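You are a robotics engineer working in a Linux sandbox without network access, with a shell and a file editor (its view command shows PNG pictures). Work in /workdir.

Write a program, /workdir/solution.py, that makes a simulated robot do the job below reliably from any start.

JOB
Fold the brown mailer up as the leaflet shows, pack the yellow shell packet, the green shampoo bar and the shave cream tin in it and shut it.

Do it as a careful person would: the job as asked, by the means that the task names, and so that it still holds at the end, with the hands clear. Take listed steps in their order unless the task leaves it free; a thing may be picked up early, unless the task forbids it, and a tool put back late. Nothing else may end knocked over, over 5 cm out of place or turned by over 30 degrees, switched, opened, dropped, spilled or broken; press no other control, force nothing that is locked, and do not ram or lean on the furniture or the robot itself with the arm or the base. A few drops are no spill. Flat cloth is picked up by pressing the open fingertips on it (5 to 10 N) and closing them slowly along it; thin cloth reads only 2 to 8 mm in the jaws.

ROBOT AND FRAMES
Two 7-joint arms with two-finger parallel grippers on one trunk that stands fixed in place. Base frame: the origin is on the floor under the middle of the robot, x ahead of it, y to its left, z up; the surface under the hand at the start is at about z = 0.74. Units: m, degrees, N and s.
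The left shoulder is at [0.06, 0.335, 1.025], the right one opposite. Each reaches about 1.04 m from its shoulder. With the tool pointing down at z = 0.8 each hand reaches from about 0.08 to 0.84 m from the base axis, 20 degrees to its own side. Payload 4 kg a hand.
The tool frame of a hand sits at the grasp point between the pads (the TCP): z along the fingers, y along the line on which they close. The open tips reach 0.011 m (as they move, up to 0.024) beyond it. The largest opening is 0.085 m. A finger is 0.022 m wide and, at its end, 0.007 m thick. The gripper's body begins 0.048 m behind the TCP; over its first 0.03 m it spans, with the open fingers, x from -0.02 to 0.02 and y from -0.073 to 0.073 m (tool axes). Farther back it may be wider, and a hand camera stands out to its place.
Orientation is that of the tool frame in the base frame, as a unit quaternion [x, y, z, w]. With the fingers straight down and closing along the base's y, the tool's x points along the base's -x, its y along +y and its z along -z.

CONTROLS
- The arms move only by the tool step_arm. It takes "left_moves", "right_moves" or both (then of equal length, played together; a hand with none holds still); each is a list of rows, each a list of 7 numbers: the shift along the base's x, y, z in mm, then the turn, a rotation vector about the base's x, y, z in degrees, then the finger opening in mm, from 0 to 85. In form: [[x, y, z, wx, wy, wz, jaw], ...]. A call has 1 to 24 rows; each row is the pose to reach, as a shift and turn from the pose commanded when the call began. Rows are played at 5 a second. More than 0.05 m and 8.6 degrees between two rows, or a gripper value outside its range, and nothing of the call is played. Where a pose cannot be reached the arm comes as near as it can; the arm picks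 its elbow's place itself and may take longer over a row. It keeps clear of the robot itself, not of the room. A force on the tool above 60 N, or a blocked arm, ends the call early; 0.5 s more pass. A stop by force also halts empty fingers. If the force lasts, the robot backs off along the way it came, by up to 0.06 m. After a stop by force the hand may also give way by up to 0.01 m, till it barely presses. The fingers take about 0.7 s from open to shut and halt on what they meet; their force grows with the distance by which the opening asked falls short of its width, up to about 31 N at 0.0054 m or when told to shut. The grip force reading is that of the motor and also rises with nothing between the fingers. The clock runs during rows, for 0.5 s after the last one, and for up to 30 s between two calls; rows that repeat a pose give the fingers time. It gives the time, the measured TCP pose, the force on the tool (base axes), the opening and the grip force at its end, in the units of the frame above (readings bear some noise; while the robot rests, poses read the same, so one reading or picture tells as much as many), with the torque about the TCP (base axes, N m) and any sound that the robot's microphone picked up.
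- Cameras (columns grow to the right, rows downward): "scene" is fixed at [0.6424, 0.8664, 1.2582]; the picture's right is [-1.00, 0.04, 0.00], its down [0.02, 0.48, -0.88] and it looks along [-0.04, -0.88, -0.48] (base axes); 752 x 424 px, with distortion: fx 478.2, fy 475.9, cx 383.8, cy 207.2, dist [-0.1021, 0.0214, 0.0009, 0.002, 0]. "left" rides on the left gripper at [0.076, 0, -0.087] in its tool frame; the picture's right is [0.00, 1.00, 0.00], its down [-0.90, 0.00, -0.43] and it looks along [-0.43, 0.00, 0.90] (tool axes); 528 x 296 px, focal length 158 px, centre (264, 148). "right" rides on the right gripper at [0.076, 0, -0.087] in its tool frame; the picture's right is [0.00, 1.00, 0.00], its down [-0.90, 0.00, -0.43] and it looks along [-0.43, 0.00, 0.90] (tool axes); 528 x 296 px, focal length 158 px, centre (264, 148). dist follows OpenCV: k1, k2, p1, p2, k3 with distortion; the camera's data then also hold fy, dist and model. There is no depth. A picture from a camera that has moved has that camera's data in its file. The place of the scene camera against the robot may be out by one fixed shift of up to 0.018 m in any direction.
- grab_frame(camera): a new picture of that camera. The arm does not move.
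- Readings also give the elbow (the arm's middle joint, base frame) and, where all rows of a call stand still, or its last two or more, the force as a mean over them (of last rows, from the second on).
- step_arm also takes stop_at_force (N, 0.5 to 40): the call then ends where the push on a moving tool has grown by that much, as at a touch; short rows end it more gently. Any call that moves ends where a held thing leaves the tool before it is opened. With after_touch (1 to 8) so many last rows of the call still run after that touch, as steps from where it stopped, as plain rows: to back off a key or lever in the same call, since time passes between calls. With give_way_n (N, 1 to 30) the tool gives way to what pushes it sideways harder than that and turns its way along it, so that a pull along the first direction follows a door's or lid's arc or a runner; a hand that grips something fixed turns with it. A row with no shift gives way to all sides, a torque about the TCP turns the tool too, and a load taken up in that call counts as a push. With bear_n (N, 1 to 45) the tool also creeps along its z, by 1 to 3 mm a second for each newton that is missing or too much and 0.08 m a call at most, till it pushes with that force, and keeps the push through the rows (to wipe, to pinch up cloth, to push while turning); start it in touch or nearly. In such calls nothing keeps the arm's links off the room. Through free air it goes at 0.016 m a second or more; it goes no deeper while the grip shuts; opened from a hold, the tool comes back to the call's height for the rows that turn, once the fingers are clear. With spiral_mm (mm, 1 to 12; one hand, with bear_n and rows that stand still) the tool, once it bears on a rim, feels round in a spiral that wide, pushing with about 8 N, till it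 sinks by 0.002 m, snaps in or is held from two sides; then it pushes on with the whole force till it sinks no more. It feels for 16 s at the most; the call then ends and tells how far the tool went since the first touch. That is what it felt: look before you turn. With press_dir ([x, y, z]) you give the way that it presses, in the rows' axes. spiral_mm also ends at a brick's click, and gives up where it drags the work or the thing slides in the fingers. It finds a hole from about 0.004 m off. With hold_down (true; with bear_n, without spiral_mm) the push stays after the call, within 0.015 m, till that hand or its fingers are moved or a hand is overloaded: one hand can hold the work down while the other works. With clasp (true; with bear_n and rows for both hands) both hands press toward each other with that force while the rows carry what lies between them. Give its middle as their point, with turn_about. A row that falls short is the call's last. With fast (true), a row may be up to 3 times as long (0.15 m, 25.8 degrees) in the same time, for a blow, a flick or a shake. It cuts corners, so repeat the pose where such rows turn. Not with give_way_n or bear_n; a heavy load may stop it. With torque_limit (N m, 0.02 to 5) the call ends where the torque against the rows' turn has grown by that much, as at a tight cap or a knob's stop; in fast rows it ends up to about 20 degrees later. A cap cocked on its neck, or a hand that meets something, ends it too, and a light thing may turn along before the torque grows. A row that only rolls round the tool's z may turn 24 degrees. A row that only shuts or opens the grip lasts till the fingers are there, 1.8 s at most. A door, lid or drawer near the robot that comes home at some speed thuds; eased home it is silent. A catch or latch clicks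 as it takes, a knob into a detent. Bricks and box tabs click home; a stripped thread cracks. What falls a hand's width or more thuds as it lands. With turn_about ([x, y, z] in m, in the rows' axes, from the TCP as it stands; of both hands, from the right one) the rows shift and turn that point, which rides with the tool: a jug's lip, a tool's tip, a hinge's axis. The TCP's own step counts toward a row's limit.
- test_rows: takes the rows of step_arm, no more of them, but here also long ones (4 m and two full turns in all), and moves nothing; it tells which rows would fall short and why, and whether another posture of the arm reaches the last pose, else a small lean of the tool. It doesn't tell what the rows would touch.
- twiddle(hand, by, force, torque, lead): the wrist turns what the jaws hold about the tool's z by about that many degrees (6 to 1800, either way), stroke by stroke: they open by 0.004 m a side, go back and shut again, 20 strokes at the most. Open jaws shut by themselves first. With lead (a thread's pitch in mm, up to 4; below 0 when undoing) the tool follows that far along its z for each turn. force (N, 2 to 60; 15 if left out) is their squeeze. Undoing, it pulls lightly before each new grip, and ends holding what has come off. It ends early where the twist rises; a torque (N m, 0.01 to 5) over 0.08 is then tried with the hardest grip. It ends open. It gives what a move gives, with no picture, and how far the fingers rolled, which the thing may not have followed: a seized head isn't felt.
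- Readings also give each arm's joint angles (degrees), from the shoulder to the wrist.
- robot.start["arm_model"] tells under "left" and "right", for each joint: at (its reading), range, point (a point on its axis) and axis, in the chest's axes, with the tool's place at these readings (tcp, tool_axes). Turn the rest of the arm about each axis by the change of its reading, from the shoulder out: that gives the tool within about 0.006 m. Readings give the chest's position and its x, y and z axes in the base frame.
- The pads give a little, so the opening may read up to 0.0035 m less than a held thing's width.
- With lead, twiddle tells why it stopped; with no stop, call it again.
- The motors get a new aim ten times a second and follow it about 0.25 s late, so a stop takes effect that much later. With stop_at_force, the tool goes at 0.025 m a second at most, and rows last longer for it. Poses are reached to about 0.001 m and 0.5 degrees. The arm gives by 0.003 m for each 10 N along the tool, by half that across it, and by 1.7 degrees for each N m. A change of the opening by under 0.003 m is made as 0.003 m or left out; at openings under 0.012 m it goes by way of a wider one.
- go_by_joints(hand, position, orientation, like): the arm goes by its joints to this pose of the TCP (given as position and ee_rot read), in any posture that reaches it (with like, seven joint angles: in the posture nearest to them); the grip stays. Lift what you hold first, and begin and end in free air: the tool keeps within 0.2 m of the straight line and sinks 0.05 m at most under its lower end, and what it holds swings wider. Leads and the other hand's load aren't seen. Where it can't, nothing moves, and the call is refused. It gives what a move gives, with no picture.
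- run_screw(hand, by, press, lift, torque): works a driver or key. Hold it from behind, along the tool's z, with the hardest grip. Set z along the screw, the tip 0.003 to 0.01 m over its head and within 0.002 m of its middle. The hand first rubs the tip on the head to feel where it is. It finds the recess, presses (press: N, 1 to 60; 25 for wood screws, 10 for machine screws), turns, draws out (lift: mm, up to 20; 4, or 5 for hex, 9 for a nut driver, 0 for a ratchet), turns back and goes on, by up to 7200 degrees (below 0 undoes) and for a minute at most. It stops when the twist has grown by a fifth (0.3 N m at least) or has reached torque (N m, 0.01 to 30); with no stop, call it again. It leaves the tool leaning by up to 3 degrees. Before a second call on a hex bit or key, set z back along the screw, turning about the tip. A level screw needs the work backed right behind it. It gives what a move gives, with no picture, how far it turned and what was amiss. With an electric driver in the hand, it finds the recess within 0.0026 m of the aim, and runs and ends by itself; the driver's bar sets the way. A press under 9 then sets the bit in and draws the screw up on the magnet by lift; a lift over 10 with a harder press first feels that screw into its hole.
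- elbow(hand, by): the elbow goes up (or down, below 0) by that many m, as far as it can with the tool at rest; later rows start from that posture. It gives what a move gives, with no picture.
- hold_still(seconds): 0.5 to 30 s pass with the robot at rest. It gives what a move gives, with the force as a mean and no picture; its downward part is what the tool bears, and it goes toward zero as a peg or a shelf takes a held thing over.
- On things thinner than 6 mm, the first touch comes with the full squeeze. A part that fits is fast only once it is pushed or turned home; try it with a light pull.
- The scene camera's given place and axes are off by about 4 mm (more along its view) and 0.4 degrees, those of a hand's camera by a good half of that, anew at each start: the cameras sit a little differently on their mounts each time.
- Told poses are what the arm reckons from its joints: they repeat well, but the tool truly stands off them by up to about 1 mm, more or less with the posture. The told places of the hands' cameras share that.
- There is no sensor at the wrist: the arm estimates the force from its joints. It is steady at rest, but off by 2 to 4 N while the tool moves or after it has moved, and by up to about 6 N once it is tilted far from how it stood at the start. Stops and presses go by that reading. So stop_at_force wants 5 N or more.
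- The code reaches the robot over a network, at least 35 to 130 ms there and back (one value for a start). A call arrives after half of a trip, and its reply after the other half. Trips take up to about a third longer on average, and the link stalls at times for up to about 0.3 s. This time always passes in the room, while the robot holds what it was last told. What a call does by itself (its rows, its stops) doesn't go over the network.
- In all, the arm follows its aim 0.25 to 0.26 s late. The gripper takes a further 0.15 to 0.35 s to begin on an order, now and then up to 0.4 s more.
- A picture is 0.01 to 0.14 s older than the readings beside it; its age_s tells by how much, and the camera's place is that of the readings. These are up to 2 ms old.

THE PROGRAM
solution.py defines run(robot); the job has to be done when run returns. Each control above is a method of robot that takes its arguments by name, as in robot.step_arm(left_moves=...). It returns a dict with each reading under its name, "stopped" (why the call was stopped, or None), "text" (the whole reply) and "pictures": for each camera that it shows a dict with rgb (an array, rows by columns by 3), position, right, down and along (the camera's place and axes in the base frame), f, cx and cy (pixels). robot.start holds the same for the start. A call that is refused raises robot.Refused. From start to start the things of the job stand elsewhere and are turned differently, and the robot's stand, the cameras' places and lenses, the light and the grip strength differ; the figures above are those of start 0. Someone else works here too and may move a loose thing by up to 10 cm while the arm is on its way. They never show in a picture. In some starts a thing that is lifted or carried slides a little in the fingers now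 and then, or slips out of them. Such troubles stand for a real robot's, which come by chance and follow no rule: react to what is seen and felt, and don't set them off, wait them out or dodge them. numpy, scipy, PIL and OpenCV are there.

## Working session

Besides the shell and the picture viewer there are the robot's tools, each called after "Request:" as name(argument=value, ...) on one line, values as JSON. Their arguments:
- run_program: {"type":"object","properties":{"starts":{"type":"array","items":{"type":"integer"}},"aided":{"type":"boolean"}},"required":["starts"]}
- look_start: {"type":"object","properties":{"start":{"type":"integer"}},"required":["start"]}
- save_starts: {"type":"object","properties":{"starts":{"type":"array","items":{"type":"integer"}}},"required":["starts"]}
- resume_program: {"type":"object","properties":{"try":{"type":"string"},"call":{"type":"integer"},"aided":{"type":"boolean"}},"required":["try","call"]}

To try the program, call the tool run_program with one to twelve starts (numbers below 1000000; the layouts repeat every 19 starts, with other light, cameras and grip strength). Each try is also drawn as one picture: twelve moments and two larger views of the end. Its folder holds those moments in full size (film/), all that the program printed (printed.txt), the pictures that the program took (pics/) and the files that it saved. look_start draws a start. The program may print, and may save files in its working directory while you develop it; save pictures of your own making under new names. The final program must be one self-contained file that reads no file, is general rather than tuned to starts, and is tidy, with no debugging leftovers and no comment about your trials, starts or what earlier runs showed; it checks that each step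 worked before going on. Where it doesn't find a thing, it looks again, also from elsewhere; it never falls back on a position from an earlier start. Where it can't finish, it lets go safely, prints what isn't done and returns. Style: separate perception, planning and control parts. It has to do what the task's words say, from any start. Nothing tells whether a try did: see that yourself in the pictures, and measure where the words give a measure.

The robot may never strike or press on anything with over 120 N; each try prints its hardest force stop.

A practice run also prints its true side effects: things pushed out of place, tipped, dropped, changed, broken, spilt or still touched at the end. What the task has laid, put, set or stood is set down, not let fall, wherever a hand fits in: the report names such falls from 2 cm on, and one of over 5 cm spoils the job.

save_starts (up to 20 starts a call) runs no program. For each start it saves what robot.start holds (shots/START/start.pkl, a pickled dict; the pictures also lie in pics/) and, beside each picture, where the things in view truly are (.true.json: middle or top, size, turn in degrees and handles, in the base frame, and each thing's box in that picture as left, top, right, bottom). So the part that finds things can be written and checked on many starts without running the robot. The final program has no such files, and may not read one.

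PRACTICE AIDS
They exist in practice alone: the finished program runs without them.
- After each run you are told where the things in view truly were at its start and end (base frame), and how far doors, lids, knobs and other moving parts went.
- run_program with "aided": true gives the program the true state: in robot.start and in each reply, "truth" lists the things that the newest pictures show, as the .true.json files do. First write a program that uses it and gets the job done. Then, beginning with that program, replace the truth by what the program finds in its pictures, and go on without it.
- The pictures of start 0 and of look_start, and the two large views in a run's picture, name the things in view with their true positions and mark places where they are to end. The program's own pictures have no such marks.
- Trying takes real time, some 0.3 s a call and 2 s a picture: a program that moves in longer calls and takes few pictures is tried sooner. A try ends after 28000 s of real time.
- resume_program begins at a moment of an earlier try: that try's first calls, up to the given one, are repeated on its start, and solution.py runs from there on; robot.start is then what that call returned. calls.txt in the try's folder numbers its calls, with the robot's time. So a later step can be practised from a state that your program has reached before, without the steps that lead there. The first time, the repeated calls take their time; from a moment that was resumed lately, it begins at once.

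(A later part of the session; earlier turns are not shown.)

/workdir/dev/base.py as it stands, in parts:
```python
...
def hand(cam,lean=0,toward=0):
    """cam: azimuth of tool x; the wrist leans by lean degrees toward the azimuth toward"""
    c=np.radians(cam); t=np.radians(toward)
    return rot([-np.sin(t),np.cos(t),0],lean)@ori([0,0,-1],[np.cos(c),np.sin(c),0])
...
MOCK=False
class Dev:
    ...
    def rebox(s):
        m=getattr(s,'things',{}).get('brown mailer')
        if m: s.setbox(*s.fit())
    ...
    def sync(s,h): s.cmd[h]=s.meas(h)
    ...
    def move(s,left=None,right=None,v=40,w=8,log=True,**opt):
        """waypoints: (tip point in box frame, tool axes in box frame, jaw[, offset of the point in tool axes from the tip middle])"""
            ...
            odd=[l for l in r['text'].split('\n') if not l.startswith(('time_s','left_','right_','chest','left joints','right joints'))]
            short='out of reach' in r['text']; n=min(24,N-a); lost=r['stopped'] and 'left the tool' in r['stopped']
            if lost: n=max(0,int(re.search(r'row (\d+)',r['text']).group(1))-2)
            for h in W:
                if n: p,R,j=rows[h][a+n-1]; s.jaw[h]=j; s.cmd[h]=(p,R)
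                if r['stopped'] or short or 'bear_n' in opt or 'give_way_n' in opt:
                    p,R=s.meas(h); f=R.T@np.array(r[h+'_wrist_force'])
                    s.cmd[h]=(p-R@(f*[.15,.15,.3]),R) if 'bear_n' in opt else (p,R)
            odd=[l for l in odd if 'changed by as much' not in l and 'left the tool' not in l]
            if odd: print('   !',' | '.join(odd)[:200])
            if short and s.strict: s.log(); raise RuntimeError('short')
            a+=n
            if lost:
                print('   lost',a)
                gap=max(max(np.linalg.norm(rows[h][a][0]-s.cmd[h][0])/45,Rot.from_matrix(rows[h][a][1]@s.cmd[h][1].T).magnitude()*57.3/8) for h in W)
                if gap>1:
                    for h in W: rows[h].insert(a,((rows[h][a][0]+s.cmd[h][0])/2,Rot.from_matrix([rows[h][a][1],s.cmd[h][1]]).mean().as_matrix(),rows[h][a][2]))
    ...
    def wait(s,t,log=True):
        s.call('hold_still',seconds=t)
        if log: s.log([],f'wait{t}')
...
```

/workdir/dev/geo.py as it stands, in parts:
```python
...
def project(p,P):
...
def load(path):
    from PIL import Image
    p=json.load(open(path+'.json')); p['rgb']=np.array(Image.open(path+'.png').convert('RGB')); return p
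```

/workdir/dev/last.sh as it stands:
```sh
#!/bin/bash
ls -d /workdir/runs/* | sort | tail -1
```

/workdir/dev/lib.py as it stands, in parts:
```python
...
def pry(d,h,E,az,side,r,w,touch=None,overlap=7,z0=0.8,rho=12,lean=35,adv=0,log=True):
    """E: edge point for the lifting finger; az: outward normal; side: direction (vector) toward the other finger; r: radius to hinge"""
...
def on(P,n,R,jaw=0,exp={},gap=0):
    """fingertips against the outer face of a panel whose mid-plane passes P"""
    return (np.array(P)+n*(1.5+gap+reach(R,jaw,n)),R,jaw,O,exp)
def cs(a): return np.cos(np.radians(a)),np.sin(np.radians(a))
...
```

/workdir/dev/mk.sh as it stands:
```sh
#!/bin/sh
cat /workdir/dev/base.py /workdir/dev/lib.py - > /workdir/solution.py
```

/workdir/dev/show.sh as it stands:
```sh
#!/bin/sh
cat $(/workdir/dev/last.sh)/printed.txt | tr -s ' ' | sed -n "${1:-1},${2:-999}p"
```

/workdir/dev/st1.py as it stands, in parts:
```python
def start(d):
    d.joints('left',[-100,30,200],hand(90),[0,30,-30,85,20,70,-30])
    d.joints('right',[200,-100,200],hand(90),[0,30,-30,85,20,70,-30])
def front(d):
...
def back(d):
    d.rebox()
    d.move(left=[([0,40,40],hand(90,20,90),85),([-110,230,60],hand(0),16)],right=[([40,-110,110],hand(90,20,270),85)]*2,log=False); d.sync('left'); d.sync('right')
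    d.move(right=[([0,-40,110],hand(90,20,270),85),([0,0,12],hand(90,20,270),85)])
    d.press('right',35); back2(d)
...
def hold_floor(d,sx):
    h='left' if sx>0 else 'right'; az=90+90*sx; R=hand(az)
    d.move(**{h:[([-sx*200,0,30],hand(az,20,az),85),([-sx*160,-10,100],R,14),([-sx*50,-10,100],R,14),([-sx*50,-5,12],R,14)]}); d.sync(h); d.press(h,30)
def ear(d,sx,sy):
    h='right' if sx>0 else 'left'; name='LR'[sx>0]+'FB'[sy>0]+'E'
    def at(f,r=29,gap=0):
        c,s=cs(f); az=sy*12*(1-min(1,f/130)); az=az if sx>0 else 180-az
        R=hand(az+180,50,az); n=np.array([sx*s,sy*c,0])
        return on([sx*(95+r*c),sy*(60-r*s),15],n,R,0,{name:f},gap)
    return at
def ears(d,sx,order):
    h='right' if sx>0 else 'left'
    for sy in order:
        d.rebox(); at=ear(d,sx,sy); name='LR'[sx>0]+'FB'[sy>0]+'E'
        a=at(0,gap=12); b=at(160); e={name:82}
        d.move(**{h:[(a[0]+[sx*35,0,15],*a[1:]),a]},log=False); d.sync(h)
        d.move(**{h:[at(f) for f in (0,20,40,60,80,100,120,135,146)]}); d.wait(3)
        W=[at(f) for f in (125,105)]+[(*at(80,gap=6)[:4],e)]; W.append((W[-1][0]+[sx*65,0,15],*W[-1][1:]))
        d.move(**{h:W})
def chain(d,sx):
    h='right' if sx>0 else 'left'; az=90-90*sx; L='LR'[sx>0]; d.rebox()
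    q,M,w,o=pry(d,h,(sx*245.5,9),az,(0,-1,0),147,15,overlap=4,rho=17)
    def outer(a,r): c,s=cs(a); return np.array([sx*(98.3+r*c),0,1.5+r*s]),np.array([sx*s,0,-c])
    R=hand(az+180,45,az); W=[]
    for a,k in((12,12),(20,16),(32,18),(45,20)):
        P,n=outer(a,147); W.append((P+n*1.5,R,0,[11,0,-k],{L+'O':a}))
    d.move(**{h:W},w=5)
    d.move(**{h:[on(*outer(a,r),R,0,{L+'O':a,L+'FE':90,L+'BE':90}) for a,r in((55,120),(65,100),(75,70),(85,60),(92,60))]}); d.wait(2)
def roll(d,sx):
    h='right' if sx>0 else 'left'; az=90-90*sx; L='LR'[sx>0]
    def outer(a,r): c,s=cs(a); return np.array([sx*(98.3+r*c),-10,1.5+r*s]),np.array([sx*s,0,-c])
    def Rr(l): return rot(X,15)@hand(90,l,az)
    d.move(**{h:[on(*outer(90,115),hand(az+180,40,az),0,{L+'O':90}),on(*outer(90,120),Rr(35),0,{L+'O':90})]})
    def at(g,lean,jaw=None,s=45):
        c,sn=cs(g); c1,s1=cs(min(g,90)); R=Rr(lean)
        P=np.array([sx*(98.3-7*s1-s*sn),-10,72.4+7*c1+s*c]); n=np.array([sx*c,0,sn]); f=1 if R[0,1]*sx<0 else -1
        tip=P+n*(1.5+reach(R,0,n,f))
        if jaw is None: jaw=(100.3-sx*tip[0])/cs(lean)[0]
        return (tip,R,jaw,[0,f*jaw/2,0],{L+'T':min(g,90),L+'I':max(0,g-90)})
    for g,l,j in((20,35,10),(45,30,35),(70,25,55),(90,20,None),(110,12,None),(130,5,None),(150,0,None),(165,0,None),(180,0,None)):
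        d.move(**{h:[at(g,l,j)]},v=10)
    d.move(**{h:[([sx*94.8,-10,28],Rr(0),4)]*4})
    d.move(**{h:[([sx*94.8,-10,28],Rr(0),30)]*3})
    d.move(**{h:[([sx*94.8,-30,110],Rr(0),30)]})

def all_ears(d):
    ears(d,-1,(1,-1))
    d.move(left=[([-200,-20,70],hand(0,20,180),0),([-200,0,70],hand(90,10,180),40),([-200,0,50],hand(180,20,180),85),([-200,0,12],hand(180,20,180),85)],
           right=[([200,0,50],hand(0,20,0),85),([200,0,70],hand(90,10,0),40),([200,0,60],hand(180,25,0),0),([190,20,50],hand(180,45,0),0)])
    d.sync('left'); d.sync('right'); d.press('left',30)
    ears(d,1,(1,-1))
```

View /workdir/runs/026_start12/film.png

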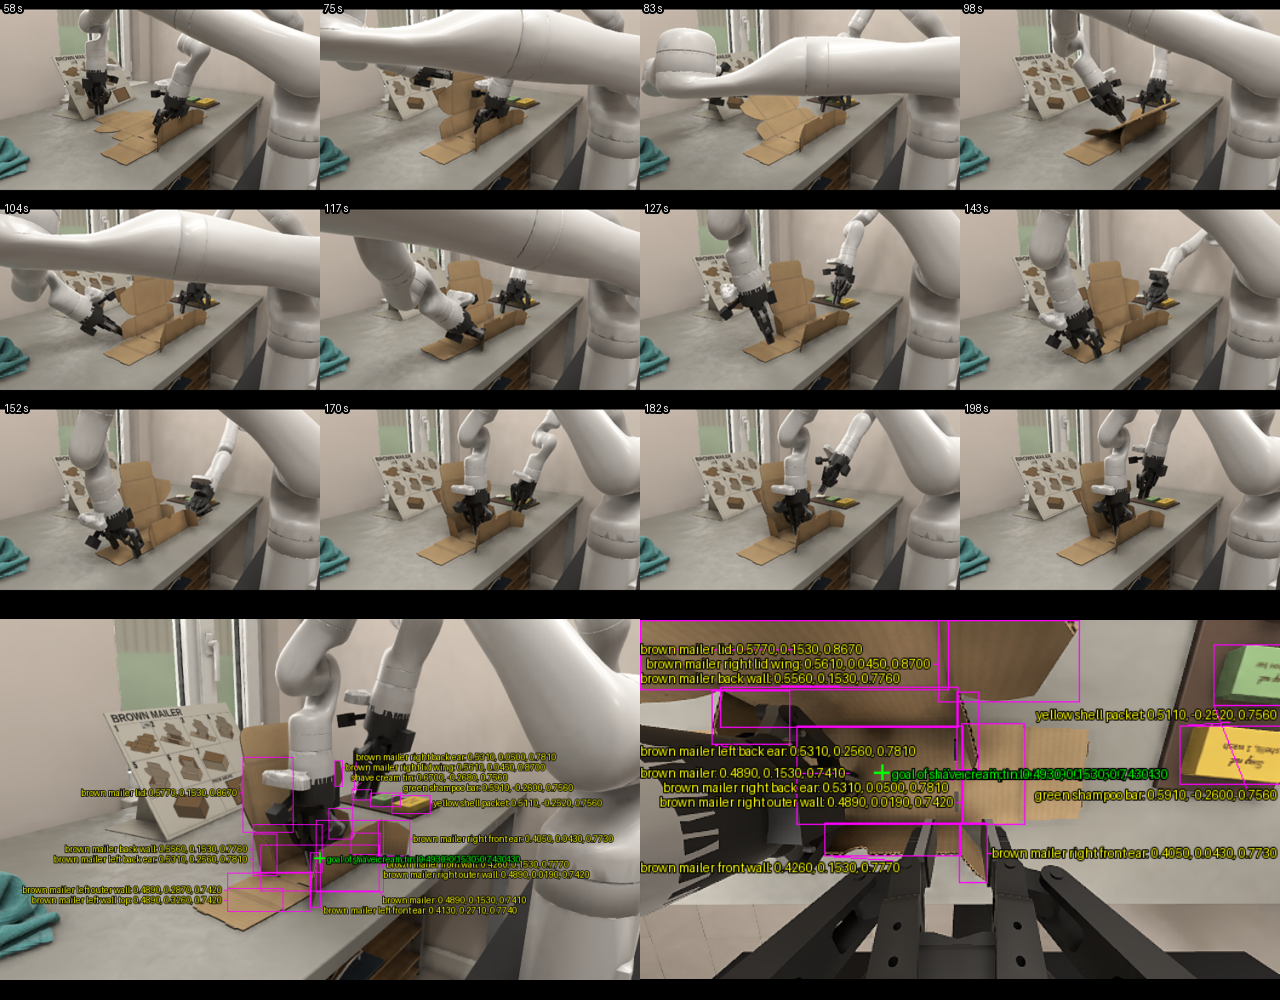

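View /workdir/start0/pics/000_scene.png

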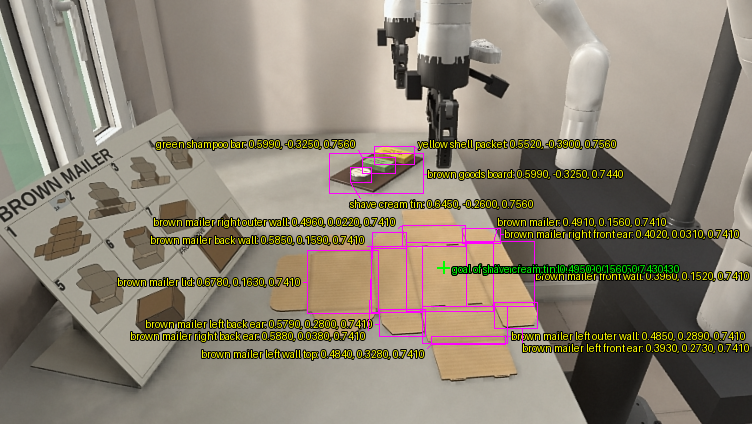

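```bash
cd /workdir; sed -n 30,42p runs/026_start12/calls.txt | cut -c1-150; ls runs; cat > /tmp/p.py <<'EOF'
import re
s=open('dev/st1.py').read()
a=s.index('def ear(d'); b=s.index('def roll(d')
s=s[:a]+'''def ear(d,sx,sy):
    h='right' if sx>0 else 'left'; name='LR'[sx>0]+'FB'[sy>0]+'E'
    def at(f,r=29,gap=0):
        c,s=cs(f); az=sy*12*(1-np.clip(f/130,0,1)); az=az if sx>0 else 180-az
        R=hand(az+180,60 if sy>0 else 55,az); n=np.array([sx*s,sy*c,0])
        return on([sx*(95+r*c),sy*(60-r*s),16],n,R,0,{name:f},gap)
    return at
def ears(d,sx,order):
    h='right' if sx>0 else 'left'
    for sy in order:
        d.rebox(); at=ear(d,sx,sy); name='LR'[sx>0]+'FB'[sy>0]+'E'
        a=at(-20,gap=22); e={name:82}
        d.move(**{h:[(a[0]+[sx*60,0,15],*a[1:]),a]},log=False); d.sync(h)
        d.move(**{h:[at(f) for f in (-20,0,20,40,60,80,100,120,135,150)]}); d.wait(3)
        W=[at(f) for f in (125,105)]+[(*at(80,gap=6)[:4],e)]; W.append((W[-1][0]+[sx*65,0,15],*W[-1][1:]))
        d.move(**{h:W})
def chain(d,sx):
    h='right' if sx>0 else 'left'; az=90-90*sx; L='LR'[sx>0]; d.rebox()
    q,M,w,o=pry(d,h,(sx*245.5,-11),az,(0,1,0),147,15,overlap=6,rho=17,adv=2,z0=0)
    def outer(a,r): c,s=cs(a); return np.array([sx*(98.3+r*c),0,1.5+r*s]),np.array([sx*s,0,-c])
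    R=hand(az+180,45,az); W=[]
    for a,k in((12,12),(20,16),(32,18),(45,20)):
        P,n=outer(a,147); W.append((P+n*1.5,R,0,[11,0,-k],{L+'O':a}))
    d.move(**{h:W},w=5)
    d.move(**{h:[on(*outer(a,r),R,0,{L+'O':a,L+'FE':90,L+'BE':90}) for a,r in((55,120),(65,100),(75,70),(85,60),(92,60))]}); d.wait(2)
'''+s[b:]
s=s.replace("h='left' if sx>0 else 'right'; az=90+90*sx; R=hand(az)\n","h='left' if sx>0 else 'right'; az=90+90*sx; R=hand(az); d.rebox()\n").replace("([-sx*50,-10,100],R,14),([-sx*50,-5,12],R,14)","([-sx*50,-6,100],R,14),([-sx*50,-3,12],R,14)")
open('dev/st1.py','w').write(s)
EOF
python3 /tmp/p.py
(cat dev/st1.py; cat <<EOF
def run(robot):
    d=Dev(robot)
    if MOCK: start(d); front(d); back(d); print('=====')
    d.jaw['right']=85
    print('ears'); all_ears(d); print('chain'); hold_floor(d,1); chain(d,1); roll(d,1)
EOF
) | dev/mk.sh; time python3 dev/mock.py 12 | sed -n '/=====/,$p' | cut -c1-250
```

```text
30 82.5 s step_arm
31 83.7 s step_arm
32 84.8 s step_arm
33 86.2 s step_arm
34 90.9 s step_arm
35 92.8 s step_arm
36 98.4 s hold_still
37 101.6 s step_arm
38 103.9 s step_arm
39 106.2 s step_arm
40 109.8 s hold_still
41 112.0 s step_arm
42 113.6 s step_arm
002_start0
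003_start0
004_start0
005_start0
006_start0
007_start0
008_start0
009_start0
010_start0
011_start0
012_start0
013_start0
014_start0
015_start0
016_start0
017_start0
018_start0
019_start0
020_start0
021_start12
022_start12
023_start12
024_start12
025_start12
026_start12
=====
ears
   MOCK 37 l:back+/LBE=-3.7@0 l:spring+/LBE=-2.6@0 l:foll+/LBE=-0.8@0
   MOCK 40 l:foll-/LFE=0.9@5 l:coup-/LFE=1.2@5
   MOCK 41 l:spring-/LFE=-4.1@0 l:back-/LFE=-3.7@0 l:foll-/LFE=-2.1@0
   MOCK 50 r:back-/RBE=-3.7@0 r:spring-/RBE=-2.6@0 r:foll-/RBE=-0.8@0
   MOCK 53 r:foll+/RFE=0.9@5 r:coup+/RFE=1.2@5
   MOCK 54 r:spring+/RFE=-4.1@0 r:back+/RFE=-3.7@0 r:foll+/RFE=-2.1@0
chain
   MOCK 62 r:pad-/RI=-3.0@4 r:pad+/RI=-2.2@4
   MOCK 63 r:pad-/RI=-3.0@0 r:pad+/RI=-2.2@0
   MOCK 64 r:pad+/RI=-2.2@7
   MOCK 66 r:pad-/RI=-3.4@1 r:pad+/RI=-3.1@1 r:back+/RI=-2.6@1 r:back-/RI=-2.5@1
   MOCK 76 (9.1, 'backbox', 'coup-', 0) r:spring+/RO=1.5@0 r:foll+/RO=2.0@0
   MOCK 77 r:spring+/RO=1.0@0 r:foll+/RO=1.5@0
   MOCK 78 r:foll-/RI=0.8@0 r:spring-/RI=0.8@0 r:foll+/RO=1.2@0 r:spring+/RO=1.2@0
   MOCK 79 r:spring-/RI=-2.0@0 r:spring+/RO=-1.9@0 r:foll+/RO=-1.8@0 r:foll-/RI=-1.7@0 r:foll+/RT=-0.5@0 r:foll-/RT=-0.5@0 r:spring+/RT=-0.5@0
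time 159.49999999999972 {'left': array([  22.,   40.,    6.,  108.,   -8.,   32., -101.]), 'right': array([ 70.,  37.,  30.,  95., -10.,  42., -41.])}
real	0m8.039s
user	0m7.782s
sys	0m0.146s
```

Request:
resume_program(try="026_start12", call=37, aided=true)

```text
start 12: the program ran to its end; ended at 215 s after 47 calls; force stops 0; side effects: kit box is still touched; picture: runs/027_start12/film.png
truly, at the start (base frame, m): brown mailer middle [0.478, 0.144, 0.741], turned -90.0 degrees; yellow shell packet middle [0.511, -0.252, 0.756], turned 84.0 degrees; brown mailer inside top [0.482, 0.144, 0.743], turned -90.0 degrees; green shampoo bar middle [0.591, -0.26, 0.756], turned 84.0 degrees; shave cream tin middle [0.67, -0.268, 0.756], turned 84.0 degrees; brown goods board middle [0.591, -0.26, 0.744], turned 84.0 degrees; brown mailer front wall middle [0.384, 0.145, 0.741], turned to 0.0 degrees (shut 90.0, open 0.0); brown mailer right front ear middle [0.384, 0.024, 0.741], turned to -0.0 degrees (shut 90.0, open 0.0); brown mailer right outer wall middle [0.477, 0.01, 0.741], turned to -0.0 degrees (shut 90.0, open 0.0); brown mailer back wall middle [0.573, 0.144, 0.741], turned to -0.0 degrees (shut 90.0, open 0.0); brown mailer right inner wall middle [0.477, -0.067, 0.741], turned to 0.0 degrees (shut 90.0, open 0.0); brown mailer left front ear middle [0.386, 0.266, 0.741], turned to -0.0 degrees (shut 90.0, open 0.0); brown mailer left outer wall middle [0.479, 0.278, 0.741], turned to -0.0 degrees (shut 90.0, open 0.0); brown mailer right wall top middle [0.477, -0.028, 0.741], turned to 0.0 degrees (shut 90.0, open 0.0); brown mailer right back ear middle [0.571, 0.023, 0.741], turned to 0.0 degrees (shut 90.0, open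 0.0); brown mailer left back ear middle [0.572, 0.265, 0.741], turned to 0.0 degrees (shut 90.0, open 0.0)
truly, at the end (base frame, m): brown mailer middle [0.455, 0.14, 0.742], turned -100.0 degrees; yellow shell packet middle [0.511, -0.252, 0.756], turned 84.0 degrees; brown mailer inside top [0.459, 0.139, 0.743], turned -100.0 degrees; green shampoo bar middle [0.591, -0.26, 0.756], turned 84.0 degrees; shave cream tin middle [0.67, -0.268, 0.756], turned 84.0 degrees; brown mailer right wall top middle [0.437, 0.032, 0.815], turned to 34.6 degrees (shut 90.0, open 0.0); brown mailer right inner wall middle [0.443, 0.068, 0.818], turned to 65.8 degrees (shut 90.0, open 0.0); brown mailer left front ear middle [0.427, 0.246, 0.782], turned to 79.6 degrees (shut 90.0, open 0.0); brown mailer left back ear middle [0.512, 0.233, 0.78], turned to 77.0 degrees (shut 90.0, open 0.0); brown mailer front wall middle [0.386, 0.152, 0.775], turned to 70.5 degrees (shut 90.0, open 0.0); brown mailer left outer wall middle [0.478, 0.272, 0.742], turned to 0.8 degrees (shut 90.0, open 0.0); brown mailer back wall middle [0.52, 0.129, 0.777], turned to 79.8 degrees (shut 90.0, open 0.0); brown mailer right outer wall middle [0.438, 0.037, 0.777], turned to 79.7 degrees (shut 90.0, open 0.0); brown mailer right lid wing middle [0.516, 0.015, 0.869], turned to 0.0 degrees (shut 90.0, open 0.0); brown mailer right back ear middle [0.478, 0.038, 0.78], turned to 87.0 degrees (shut 90.0, open 0.0); brown mailer right front ear middle [0.358, 0.035, 0.772], turned to -18.2 degrees (shut 90.0, open 0.0)
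truly, parts that move: brown mailer front wall turns from 90 (shut) to 0 (open) degrees: 0 at the start, 0 to 151.9 on the way, 70.5 at the end; brown mailer right front ear turns from 90 (shut) to 0 (open) degrees: -0 at the start, -47.1 to -0 on the way, -18.2 at the end; brown mailer right outer wall turns from 90 (shut) to 0 (open) degrees: -0 at the start, -0 to 94 on the way, 79.7 at the end; brown mailer back wall turns from 90 (shut) to 0 (open) degrees: -0 at the start, -0 to 148.8 on the way, 79.8 at the end; brown mailer right inner wall turns from 90 (shut) to 0 (open) degrees: 0 at the start, 0 to 109.9 on the way, 65.8 at the end; brown mailer left front ear turns from 90 (shut) to 0 (open) degrees: -0 at the start, -47.1 to 139.9 on the way, 79.6 at the end; brown mailer left outer wall turns from 90 (shut) to 0 (open) degrees: -0 at the start, -0 to 1.2 on the way, 0.8 at the end; brown mailer right wall top turns from 90 (shut) to 0 (open) degrees: 0 at the start, -0.3 to 67.2 on the way, 34.6 at the end
k or arm so far: 41 N | stops so far: 2
#36 192s r: tip[81. -8.1 105.] F[0.1 -1.8 -0.6] w35 q22,32,-22,118,-40,1,0 box[-0.5 0.8] -95.0/0 RI14 RT41 LFE80 LBE77 F81 RO84 B76 RBE88 RFE-40
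   ! hardest press of base, trunk or arm so far: 41 N | stops so far: 2
#37 193s r: tip[77.4 -6.2 86.9] F[3.1 -1.2 7.2] w56 q38,33,-5,115,-40,6,-4 box[-0.5 0.8] -95.0/0 RI10 RT63 LFE80 RO85 LBE77 F81 RBE88 B76 RFE-40
   ! hardest press of base, trunk or arm so far: 41 N | stops so far: 2
#38 195s r: tip[75.6 -2.8 72.9] F[5. 2. 6.8] w60 q52,35,11,111,-42,12,-8 box[-0.5 0.8] -95.0/1 RT67 RI20 RO92 LFE80 RBE104 LBE77 F76 LO1 B76 RFE-38
   ! hardest press of base, trunk or arm so far: 41 N | stops so far: 2
#39 196s r: tip[77.2 -3.7 63.1] F[10.4 2. 12.6] w59 q66,39,28,106,-35,23,-20 box[-1.4 -0.3] -96.0/1 RT57 RI52 RO94 RBE106 LFE80 LBE77 F74 LO1 B76 RFE-34
   ! hardest press of base, trunk or arm so far: 41 N | stops so far: 2
#40 197s r: tip[85.2 -5.8 52.2] F[18.7 -0.9 17.3] w55 q73,43,36,102,-31,30,-28 box[-3.2 -2.5] -97.0/1 RT46 RI94 RO92 RBE98 LFE80 LBE77 F71 LO1 RFE-27 B76
   ! hardest press of base, trunk or arm so far: 41 N | stops so far: 2
#41 198s r: tip[87. -6.1 50.9] F[17.4 -3.4 29.4] w56 q76,46,40,98,-28,36,-32 box[-3.1 -3.5] -98.0/1 RT44 RI98 RO92 RBE97 LFE80 LBE77 F71 LO1 RFE-26 B76
   ! hardest press of base, trunk or arm so far: 41 N | stops so far: 2
#42 199s r: tip[87.7 -5.5 48.9] F[11. -1.1 32.3] w55 q76,45,39,99,-29,35,-32 box[-3.1 -3.5] -98.0/1 RT43 RI101 RO92 RBE96 LFE80 LBE77 F72 LO1 RFE-26 B76
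   ! hardest press of base, trunk or arm so far: 41 N | stops so far: 2
#43 199s r: tip[87.8 -5.2 48.1] F[4.4 -0.9 31.9] w55 q75,45,38,99,-29,34,-31 box[-3.1 -3.5] -98.0/1 RT42 RI104 RO92 RBE96 LFE80 LBE77 F72 LO1 RFE-26 B76
   ! hardest press of base, trunk or arm so far: 41 N | stops so far: 2
#44 206s r: tip[90. -4.5 44.3] F[3.9 1.3 24.8] w54 q75,46,39,99,-29,34,-32 box[-3.1 -3.5] -98.0/1 RT45 RI108 RO91 RBE94 LFE80 LBE77 F71 LO1 RFE-25 B78
   ! hardest press of base, trunk or arm so far: 41 N | stops so far: 2
#45 213s r: tip[88.7 -5.7 40.3] F[-1.5 2.8 18.8] w41 q76,46,39,99,-28,34,-33 box[-3.1 -3.5] -98.0/0 RT54 RI110 RO89 RBE89 LFE80 LBE77 F72 RFE-25 LO1 B80
   ! hardest press of base, trunk or arm so far: 41 N | stops so far: 2
   lost 1
   ! hardest press of base, trunk or arm so far: 41 N | stops so far: 2
#47 215s r: tip[95.4 -29.8 110.8] F[-0.6 -0.6 -0.6] w30 q82,40,45,97,-22,44,-38 box[0.2 -6.2] -100.0/0 RT35 RI66 LFE80 LBE77 F70 B80 RO80 RBE87 RFE-18
```

```bash
cd /workdir; dev/show.sh | grep -v 'hardest press' | cut -c1-220 | head -48; sed -i "s/if 'changed by as much' not in l and/if 'changed by as much' not in l and 'hardest press' not in l and/" dev/base.py
```

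```text
ears
#2 107s l: tip[-76.5 33.1 16.2] F[-4.8 -1.1 0.4] w0 q-57,86,-64,96,16,45,99 box[0. 0.] -90.0/0 LBE137 RBE-12 B83 LFE-23 RFE-23
#3 110s wait3 box[0. 0.] -90.0/0 LBE136 RBE-12 B83 LFE-23 RFE-23
#4 113s l: tip[-177.3 34.1 30.8] F[-3.4 -2.7 0.4] w0 q-61,86,-64,82,15,67,106 box[0. 0.] -90.0/0 LBE77 RBE-12 RFE-23 LFE-23
#6 118s l: tip[-76.9 -34.1 15.6] F[-3.4 -2. 1.7] w0 q-60,80,-60,111,19,35,95 box[0.2 0.8] -90.3/0 LFE140 LBE77 RBE-12 F84 RFE-23
#7 122s wait3 box[0.2 0.6] -90.2/0 LFE139 LBE77 RBE-12 F84 RFE-23
#8 124s l: tip[-178.2 -34.6 30.2] F[-3.1 0.3 -1.] w0 q-73,79,-62,106,18,48,100 box[0.2 0.6] -90.2/0 LFE80 RBE-12 RFE-23 LBE77
#10 132s l: tip[-200.3 -0.6 12.8] F[-1.8 -1.3 0.2] w85 q-20,43,-5,110,-27,36,-50 r: tip[191. 15.7 33.3] F[-0.4 -2.2 -1.5] w0 q-32,74,-66,108,42,25,51 box[3. -3.6] -91.5/0 RBE-12 LFE80 LBE77 RFE-23
#12 135s l: tip[-199.7 -1.1 5.5] F[-0.9 -6.8 28.9] w86 q-20,44,-5,110,-27,35,-50 box[3. -2.2] -91.0/0 RBE-12 LFE80 LBE77 RFE-23
#13 136s l: tip[-199.8 -1.3 5.5] F[-0.3 -0.6 29.3] w86 q-20,44,-5,110,-28,34,-50 box[3. -2.2] -91.0/0 RBE-12 LFE80 LBE77 RFE-23
#15 141s r: tip[76.7 32.4 15.9] F[-0.4 -2. -1.] w0 q-24,89,-66,102,42,12,57 box[0. -0.8] -91.3/0 RBE137 B82 RFE-23 LFE80 LBE77
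#16 145s wait3 box[0. -0.8] -91.3/0 RBE137 B81 RFE-23 LFE80 LBE77
 ! the right upper arm leant on something, up to 22 N | stops so far: 1 | stopped in row 5 (right hand): the arm was blocked (upper arm on something outside); the commanded pose is now the measured one
#17 146s r: tip[157.1 32.9 26.5] F[-1.5 -1.2 -1.1] w0 q-36,92,-74,101,40,30,66 box[0. -0.8] -91.3/0 RBE78 LFE80 LBE77 RFE-23
#19 152s r: tip[78.5 -33.3 16.] F[0.1 -1.5 -2.] w0 q-18,76,-55,116,32,-4,56 box[-0.6 -9.8] -95.3/0 RBE78 RFE-24 F80 LFE80 LBE77
#20 155s wait3 box[-0.6 -9.8] -95.3/0 RBE78 RFE-24 F80 LFE80 LBE77
#21 157s r: tip[179.2 -34.4 31.] F[-2.1 -2.9 -0.6] w0 q-35,75,-57,124,36,-1,58 box[-0.6 -9.8] -95.3/0 RFE-24 LFE80 RBE78 LBE77
chain
#22 161s l: tip[-50.6 -3.1 21.] F[0.1 -0.6 0.7] w14 q25,37,8,110,-10,33,-94 box[0. 0.] -95.3/0 LFE80 LBE77 F80 B78 RFE-24 RBE78
#24 164s l: tip[-50.3 -2.9 2.4] F[-1.6 -8.5 31.1] w15 q24,40,7,111,-9,30,-95 box[0. 0.] -95.3/0 LFE80 LBE77 F80 B78 RFE-24 RBE78
#25 166s l: tip[-50.3 -6.3 0.6] F[-0.8 -3.8 26.9] w16 q24,40,7,112,-9,29,-95 box[0. 2.] -95.5/0 LFE80 LBE77 F80 B78 RFE-24 RBE78
#27 170s r: tip[257.1 -1.1 0.] F[8. 0.4 1.5] w15 q16,43,-21,108,26,34,24 box[0. 0.] -95.5/0 LFE80 LBE77 F80 B78
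#28 174s r: tip[255.7 -2.2 4.1] F[10.2 -2.1 -0.3] w15 q2,53,-32,94,16,53,42 box[-0.2 0.2] -95.4/0 RI3 LFE80 LBE77 F80 RT3 B78
#29 176s r: tip[255.4 2. 4.] F[11. -1.6 4.3] w15 q-2,54,-36,94,19,52,53 box[-0.2 0.2] -95.4/0 RI4 LFE80 LBE77 F80 RT4 B78
#30 179s r: tip[244.8 1.9 8.1] F[0.5 -1.5 -1.9] w16 q-27,57,-47,122,25,8,68 box[-0.4 -0.3] -95.6/0 RI4 LFE80 LBE77 F80 RT4 B78 RO6
#31 182s r: tip[197.2 1.1 82.5] F[0.6 -3.1 -1.5] w0 q-33,58,-60,121,18,10,62 box[-0.4 -0.3] -95.6/0 RI7 LFE80 LBE77 F80 RT8 B78 RO38 RBE78
#32 183s r: tip[109.1 2.5 71.1] F[12.4 -4.4 18.9] w0 q-17,58,-54,117,16,2,57 box[-0.5 0.8] -95.0/0 RT12 RI1 RO87 LFE80 RBE88 LBE77 F81 B76 RFE-40
#33 186s wait2 box[-0.5 0.8] -95.0/0 RT10 RI1 RO88 LFE80 RBE89 LBE77 F80 B76 RFE-41
#34 190s r: tip[108.5 -9.2 121.3] F[0.3 -1.5 -1.2] w0 q1,34,-41,123,-34,-4,3 box[-0.4 0.8] -95.0/0 RI6 LFE80 RT7 LBE77 F81 B76 RO83 RBE87
#35 191s r: tip[91. -9.5 120.3] F[1.4 -0.6 -2.] w10 q6,34,-38,121,-36,-3,2 box[-0.4 0.8] -95.0/0 RI13 LFE80 RT18 LBE77 F81 B76 RO85 RBE88
#36 192s r: tip[81. -8.1 105.] F[0.1 -1.8 -0.6] w35 q22,32,-22,118,-40,1,0 box[-0.5 0.8] -95.0/0 RI14 RT41 LFE80 LBE77 F81 RO84 B76 RBE88 RFE-40
#37 193s r: tip[77.4 -6.2 86.9] F[3.1 -1.2 7.2] w56 q38,33,-5,115,-40,6,-4 box[-0.5 0.8] -95.0/0 RI10 RT63 LFE80 RO85 LBE77 F81 RBE88 B76 RFE-40
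#38 195s r: tip[75.6 -2.8 72.9] F[5. 2. 6.8] w60 q52,35,11,111,-42,12,-8 box[-0.5 0.8] -95.0/1 RT67 RI20 RO92 LFE80 RBE104 LBE77 F76 LO1 B76 RFE-38
#39 196s r: tip[77.2 -3.7 63.1] F[10.4 2. 12.6] w59 q66,39,28,106,-35,23,-20 box[-1.4 -0.3] -96.0/1 RT57 RI52 RO94 RBE106 LFE80 LBE77 F74 LO1 B76 RFE-34
#40 197s r: tip[85.2 -5.8 52.2] F[18.7 -0.9 17.3] w55 q73,43,36,102,-31,30,-28 box[-3.2 -2.5] -97.0/1 RT46 RI94 RO92 RBE98 LFE80 LBE77 F71 LO1 RFE-27 B76
#41 198s r: tip[87. -6.1 50.9] F[17.4 -3.4 29.4] w56 q76,46,40,98,-28,36,-32 box[-3.1 -3.5] -98.0/1 RT44 RI98 RO92 RBE97 LFE80 LBE77 F71 LO1 RFE-26 B76
#42 199s r: tip[87.7 -5.5 48.9] F[11. -1.1 32.3] w55 q76,45,39,99,-29,35,-32 box[-3.1 -3.5] -98.0/1 RT43 RI101 RO92 RBE96 LFE80 LBE77 F72 LO1 RFE-26 B76
#43 199s r: tip[87.8 -5.2 48.1] F[4.4 -0.9 31.9] w55 q75,45,38,99,-29,34,-31 box[-3.1 -3.5] -98.0/1 RT42 RI104 RO92 RBE96 LFE80 LBE77 F72 LO1 RFE-26 B76
#44 206s r: tip[90. -4.5 44.3] F[3.9 1.3 24.8] w54 q75,46,39,99,-29,34,-32 box[-3.1 -3.5] -98.0/1 RT45 RI108 RO91 RBE94 LFE80 LBE77 F71 LO1 RFE-25 B78
#45 213s r: tip[88.7 -5.7 40.3] F[-1.5 2.8 18.8] w41 q76,46,39,99,-28,34,-33 box[-3.1 -3.5] -98.0/0 RT54 RI110 RO89 RBE89 LFE80 LBE77 F72 RFE-25 LO1 B80
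 lost 1
#47 215s r: tip[95.4 -29.8 110.8] F[-0.6 -0.6 -0.6] w30 q82,40,45,97,-22,44,-38 box[0.2 -6.2] -100.0/0 RT35 RI66 LFE80 LBE77 F70 B80 RO80 RBE87 RFE-18
```

View /workdir/runs/027_start12/film.png

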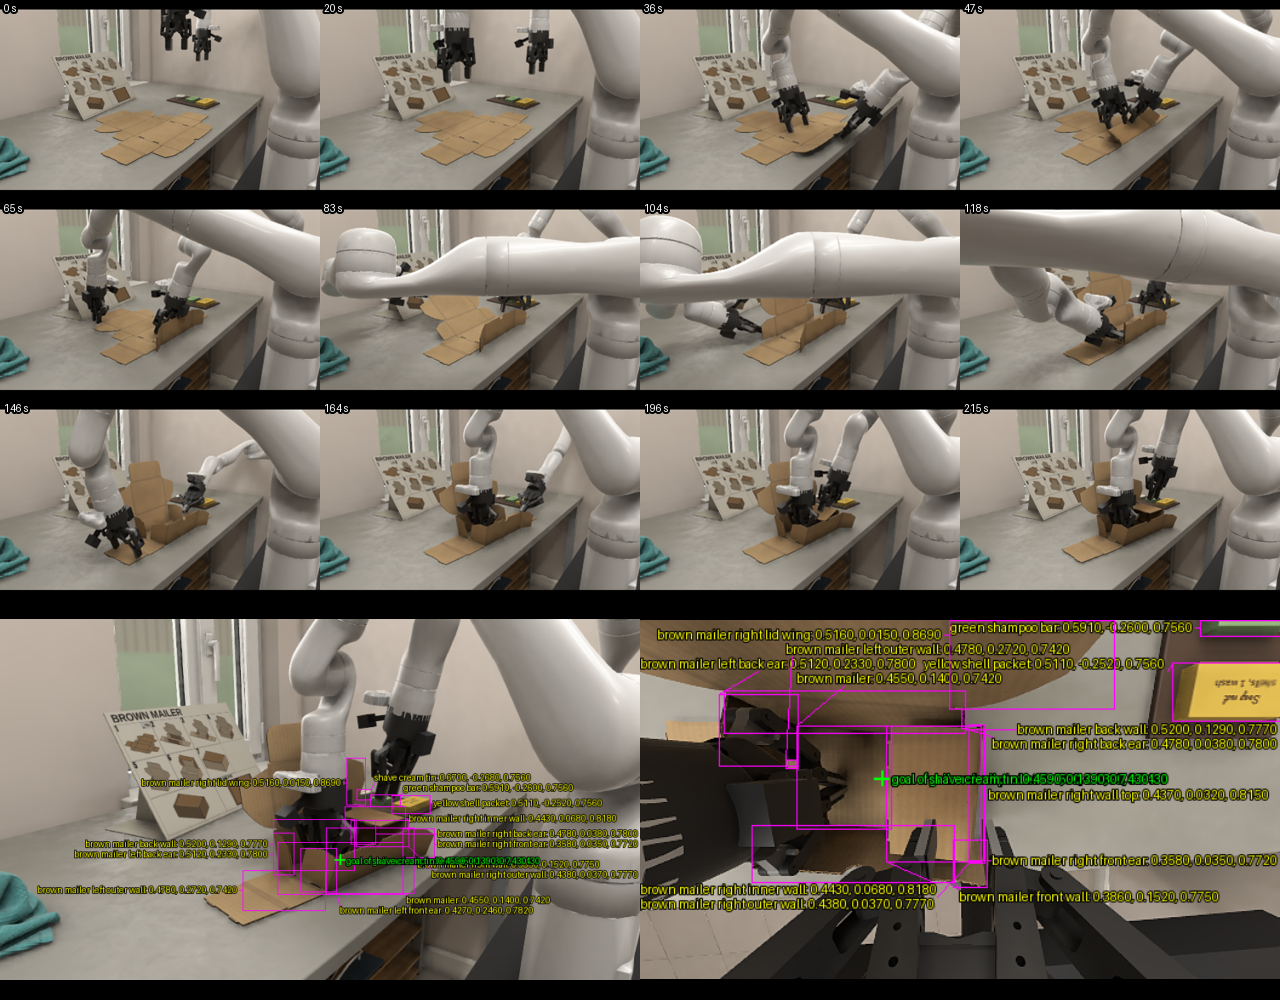

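```bash
cd /workdir; cat dev/geo.py dev/mont.py dev/topview.py; python3 -c "
import pickle
d=pickle.load(open('shots/0/start.pkl','rb'))
print(d['arm_model']['left']['range'],d['arm_model']['right']['range'])
for i in range(19):
    d=pickle.load(open(f'shots/{i}/start.pkl','rb')); print(i,d['left_elbow'],d['right_elbow'],[round(x,2) for x in d['pictures']['scene']['position']],d['right_position'])
"
```

```text
import numpy as np, cv2, json, pickle
def cam_K(p):
    return np.array([[p['f'],0,p['cx']],[0,p.get('fy',p['f']),p['cy']],[0,0,1.]]), np.array(p.get('dist',[0,0,0,0,0]),float)
def cam_R(p):
    return np.array([p['right'],p['down'],p['along']],float)
def project(p,P):
    P=np.asarray(P,float); sh=P.shape[:-1]
    c=(P.reshape(-1,3)-np.asarray(p['position']))@cam_R(p).T
    K,d=cam_K(p)
    x=c[:,0]/c[:,2]; y=c[:,1]/c[:,2]; r2=x*x+y*y
    k=1+d[0]*r2+d[1]*r2**2+d[4]*r2**3
    xd=x*k+2*d[2]*x*y+d[3]*(r2+2*x*x); yd=y*k+d[2]*(r2+2*y*y)+2*d[3]*x*y
    uv=np.stack([K[0,0]*xd+K[0,2],K[1,1]*yd+K[1,2]],-1)
    uv[c[:,2]<=0.01]=-1e4
    return uv.reshape(*sh,2)
def ray(p,uv):
    K,d=cam_K(p)
    n=cv2.undistortPoints(np.asarray(uv,float).reshape(-1,1,2),K,d).reshape(-1,2)
    return np.c_[n,np.ones(len(n))]@cam_R(p)
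def onz(p,uv,z):
    r=ray(p,uv); o=np.asarray(p['position'])
    return o+r*((z-o[2])/r[:,2])[:,None]
def load(path):
    from PIL import Image
    p=json.load(open(path+'.json')); p['rgb']=np.array(Image.open(path+'.png').convert('RGB')); return p
import sys
from PIL import Image, ImageDraw
def mont(paths,out,cols=2,scale=1.0,rot=False):
    ims=[]
    for p in paths:
        im=Image.open(p).convert('RGB')
        if rot and im.size[0]==528: im=im.rotate(180)
        im=im.resize((int(im.size[0]*scale),int(im.size[1]*scale)),Image.LANCZOS)
        ImageDraw.Draw(im).text((3,3),p.split('/')[-1],fill=(255,255,0)); ims.append(im)
    w=max(i.size[0] for i in ims); h=max(i.size[1] for i in ims)
    W=Image.new('RGB',(w*cols,h*((len(ims)+cols-1)//cols)))
    for j,im in enumerate(ims): W.paste(im,((j%cols)*w,(j//cols)*h))
    W.save(out)
if __name__=='__main__':
    mont(sys.argv[5:],sys.argv[1],int(sys.argv[2]),float(sys.argv[3]),sys.argv[4]=='1')
import sys; sys.path.insert(0,'dev')
from geo import *
ims=[]
for n in range(19):
    p=load(f'shots/{n}/pics/000_scene')
    xs=np.arange(1.05,0.1,-0.003); ys=np.arange(0.65,-0.55,-0.004*0.75)
    Xg,Yg=np.meshgrid(xs,ys,indexing='ij')
    uv=project(p,np.stack([Xg,Yg,np.full_like(Xg,.74)],-1)).astype(np.float32)
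    im=cv2.remap(p['rgb'],uv[...,0],uv[...,1],cv2.INTER_LINEAR)
    for x in np.arange(.2,1.01,.2): cv2.line(im,(0,int((1.05-x)/.003)),(400,int((1.05-x)/.003)),(0,0,255),1)
    for y in np.arange(-.4,.61,.2): cv2.line(im,(int((.65-y)/.003),0),(int((.65-y)/.003),320),(0,0,255) if abs(y)>.01 else (255,0,0),1)
    cv2.putText(im,str(n),(5,20),0,.7,(255,0,0),2); ims.append(im)
ims.append(ims[0]*0)
cv2.imwrite('/tmp/top.png',np.vstack([np.hstack(ims[i:i+5]) for i in range(0,20,5)])[...,::-1])
[[-175.0, 175.0], [-126.0, 126.0], [-175.0, 175.0], [2.0, 145.0], [-175.0, 175.0], [-117.0, 117.0], [-175.0, 175.0]] [[-175.0, 175.0], [-126.0, 126.0], [-175.0, 175.0], [2.0, 145.0], [-175.0, 175.0], [-117.0, 117.0], [-175.0, 175.0]]
0 [0.2829, 0.3581, 1.3811] [0.2829, -0.472, 1.3531] [np.float64(0.64), np.float64(0.87), np.float64(1.26)] [0.5454, -0.3089, 0.9874]
1 [0.164, 0.347, 1.432] [0.2219, -0.4211, 1.4019] [np.float64(0.06), np.float64(0.81), np.float64(1.19)] [0.477, -0.2596, 1.0048]
2 [0.1839, 0.2789, 1.4242] [0.2629, -0.275, 1.3891] [np.float64(-0.07), np.float64(0.97), np.float64(1.1)] [0.5189, -0.4585, 1.0621]
3 [0.1652, 0.2442, 1.423] [0.234, -0.2189, 1.3919] [np.float64(-0.02), np.float64(1.1), np.float64(1.13)] [0.5009, -0.3649, 1.0]
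4 [0.2059, 0.4241, 1.4079] [0.2511, -0.43, 1.3859] [np.float64(-0.03), np.float64(0.83), np.float64(1.21)] [0.4899, -0.2361, 1.0087]
5 [0.2251, 0.3651, 1.4101] [0.2569, -0.4301, 1.383] [np.float64(0.21), np.float64(0.86), np.float64(1.12)] [0.4916, -0.2318, 1.005]
6 [0.2472, 0.3609, 1.401] [0.236, -0.497, 1.369] [np.float64(0.6), np.float64(0.88), np.float64(1.14)] [0.4651, -0.2817, 1.0463]
7 [0.188, 0.3161, 1.4248] [0.2781, -0.372, 1.382] [np.float64(0.29), np.float64(0.92), np.float64(1.09)] [0.5131, -0.1779, 0.9942]
8 [0.2081, 0.4299, 1.406] [0.2659, -0.368, 1.39] [np.float64(0.58), np.float64(0.95), np.float64(1.21)] [0.5139, -0.1774, 1.0436]
9 [0.1949, 0.2309, 1.411] [0.2752, -0.3449, 1.3869] [np.float64(0.12), np.float64(0.94), np.float64(1.25)] [0.5213, -0.1528, 1.0366]
10 [0.231, 0.521, 1.359] [0.2089, -0.2901, 1.4161] [np.float64(0.14), np.float64(0.88), np.float64(1.15)] [0.4493, -0.0938, 1.059]
11 [0.256, 0.357, 1.3962] [0.2419, -0.4351, 1.39] [np.float64(0.29), np.float64(0.84), np.float64(1.27)] [0.4817, -0.2522, 0.9896]
12 [0.2018, 0.32, 1.421] [0.3069, -0.4699, 1.336] [np.float64(0.04), np.float64(0.74), np.float64(1.06)] [0.5572, -0.2876, 0.9728]
13 [0.213, 0.389, 1.4119] [0.2931, -0.3399, 1.375] [np.float64(0.18), np.float64(0.93), np.float64(1.1)] [0.5258, -0.1386, 0.9954]
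14 [0.258, 0.3449, 1.396] [0.2001, -0.5252, 1.3708] [np.float64(0.43), np.float64(0.84), np.float64(1.17)] [0.4395, -0.3203, 1.0652]
15 [0.1931, 0.4529, 1.4052] [0.2458, -0.384, 1.398] [np.float64(0.04), np.float64(0.93), np.float64(1.07)] [0.503, -0.206, 1.0503]
16 [0.2648, 0.3139, 1.3919] [0.2571, -0.1721, 1.3618] [np.float64(0.44), np.float64(0.79), np.float64(1.26)] [0.4928, -0.37, 0.9899]
17 [0.1979, 0.4181, 1.413] [0.264, -0.3781, 1.3899] [np.float64(0.25), np.float64(0.98), np.float64(1.14)] [0.5102, -0.1867, 1.0411]
18 [0.281, 0.5151, 1.331] [0.287, -0.3539, 1.3779] [np.float64(0.28), np.float64(0.98), np.float64(1.06)] [0.5196, -0.1591, 0.9845]
```

```bash
cd /workdir; cat > /tmp/tv.py <<'EOF'
import sys; sys.path.insert(0,'dev')
from geo import *
ims=[]
for n in range(19):
    p=load(f'shots/{n}/pics/000_scene')
    xs=np.arange(1.15,0.1,-0.005); ys=np.arange(0.65,-1.2,-0.005)
    Xg,Yg=np.meshgrid(xs,ys,indexing='ij')
    uv=project(p,np.stack([Xg,Yg,np.full_like(Xg,.74)],-1)).astype(np.float32)
    im=cv2.remap(p['rgb'],uv[...,0],uv[...,1],cv2.INTER_LINEAR)
    for y in (0,-.6,-.8): cv2.line(im,(int((.65-y)/.005),0),(int((.65-y)/.005),320),(0,0,255) if abs(y)>.01 else (255,0,0),1)
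    cv2.putText(im,str(n),(5,20),0,.7,(255,0,0),2); ims.append(im)
ims.append(ims[0]*0)
cv2.imwrite('/tmp/top.png',np.vstack([np.hstack(ims[i:i+4]) for i in range(0,20,4)])[...,::-1])
EOF
python3 /tmp/tv.py
```

```text
(no output)
```

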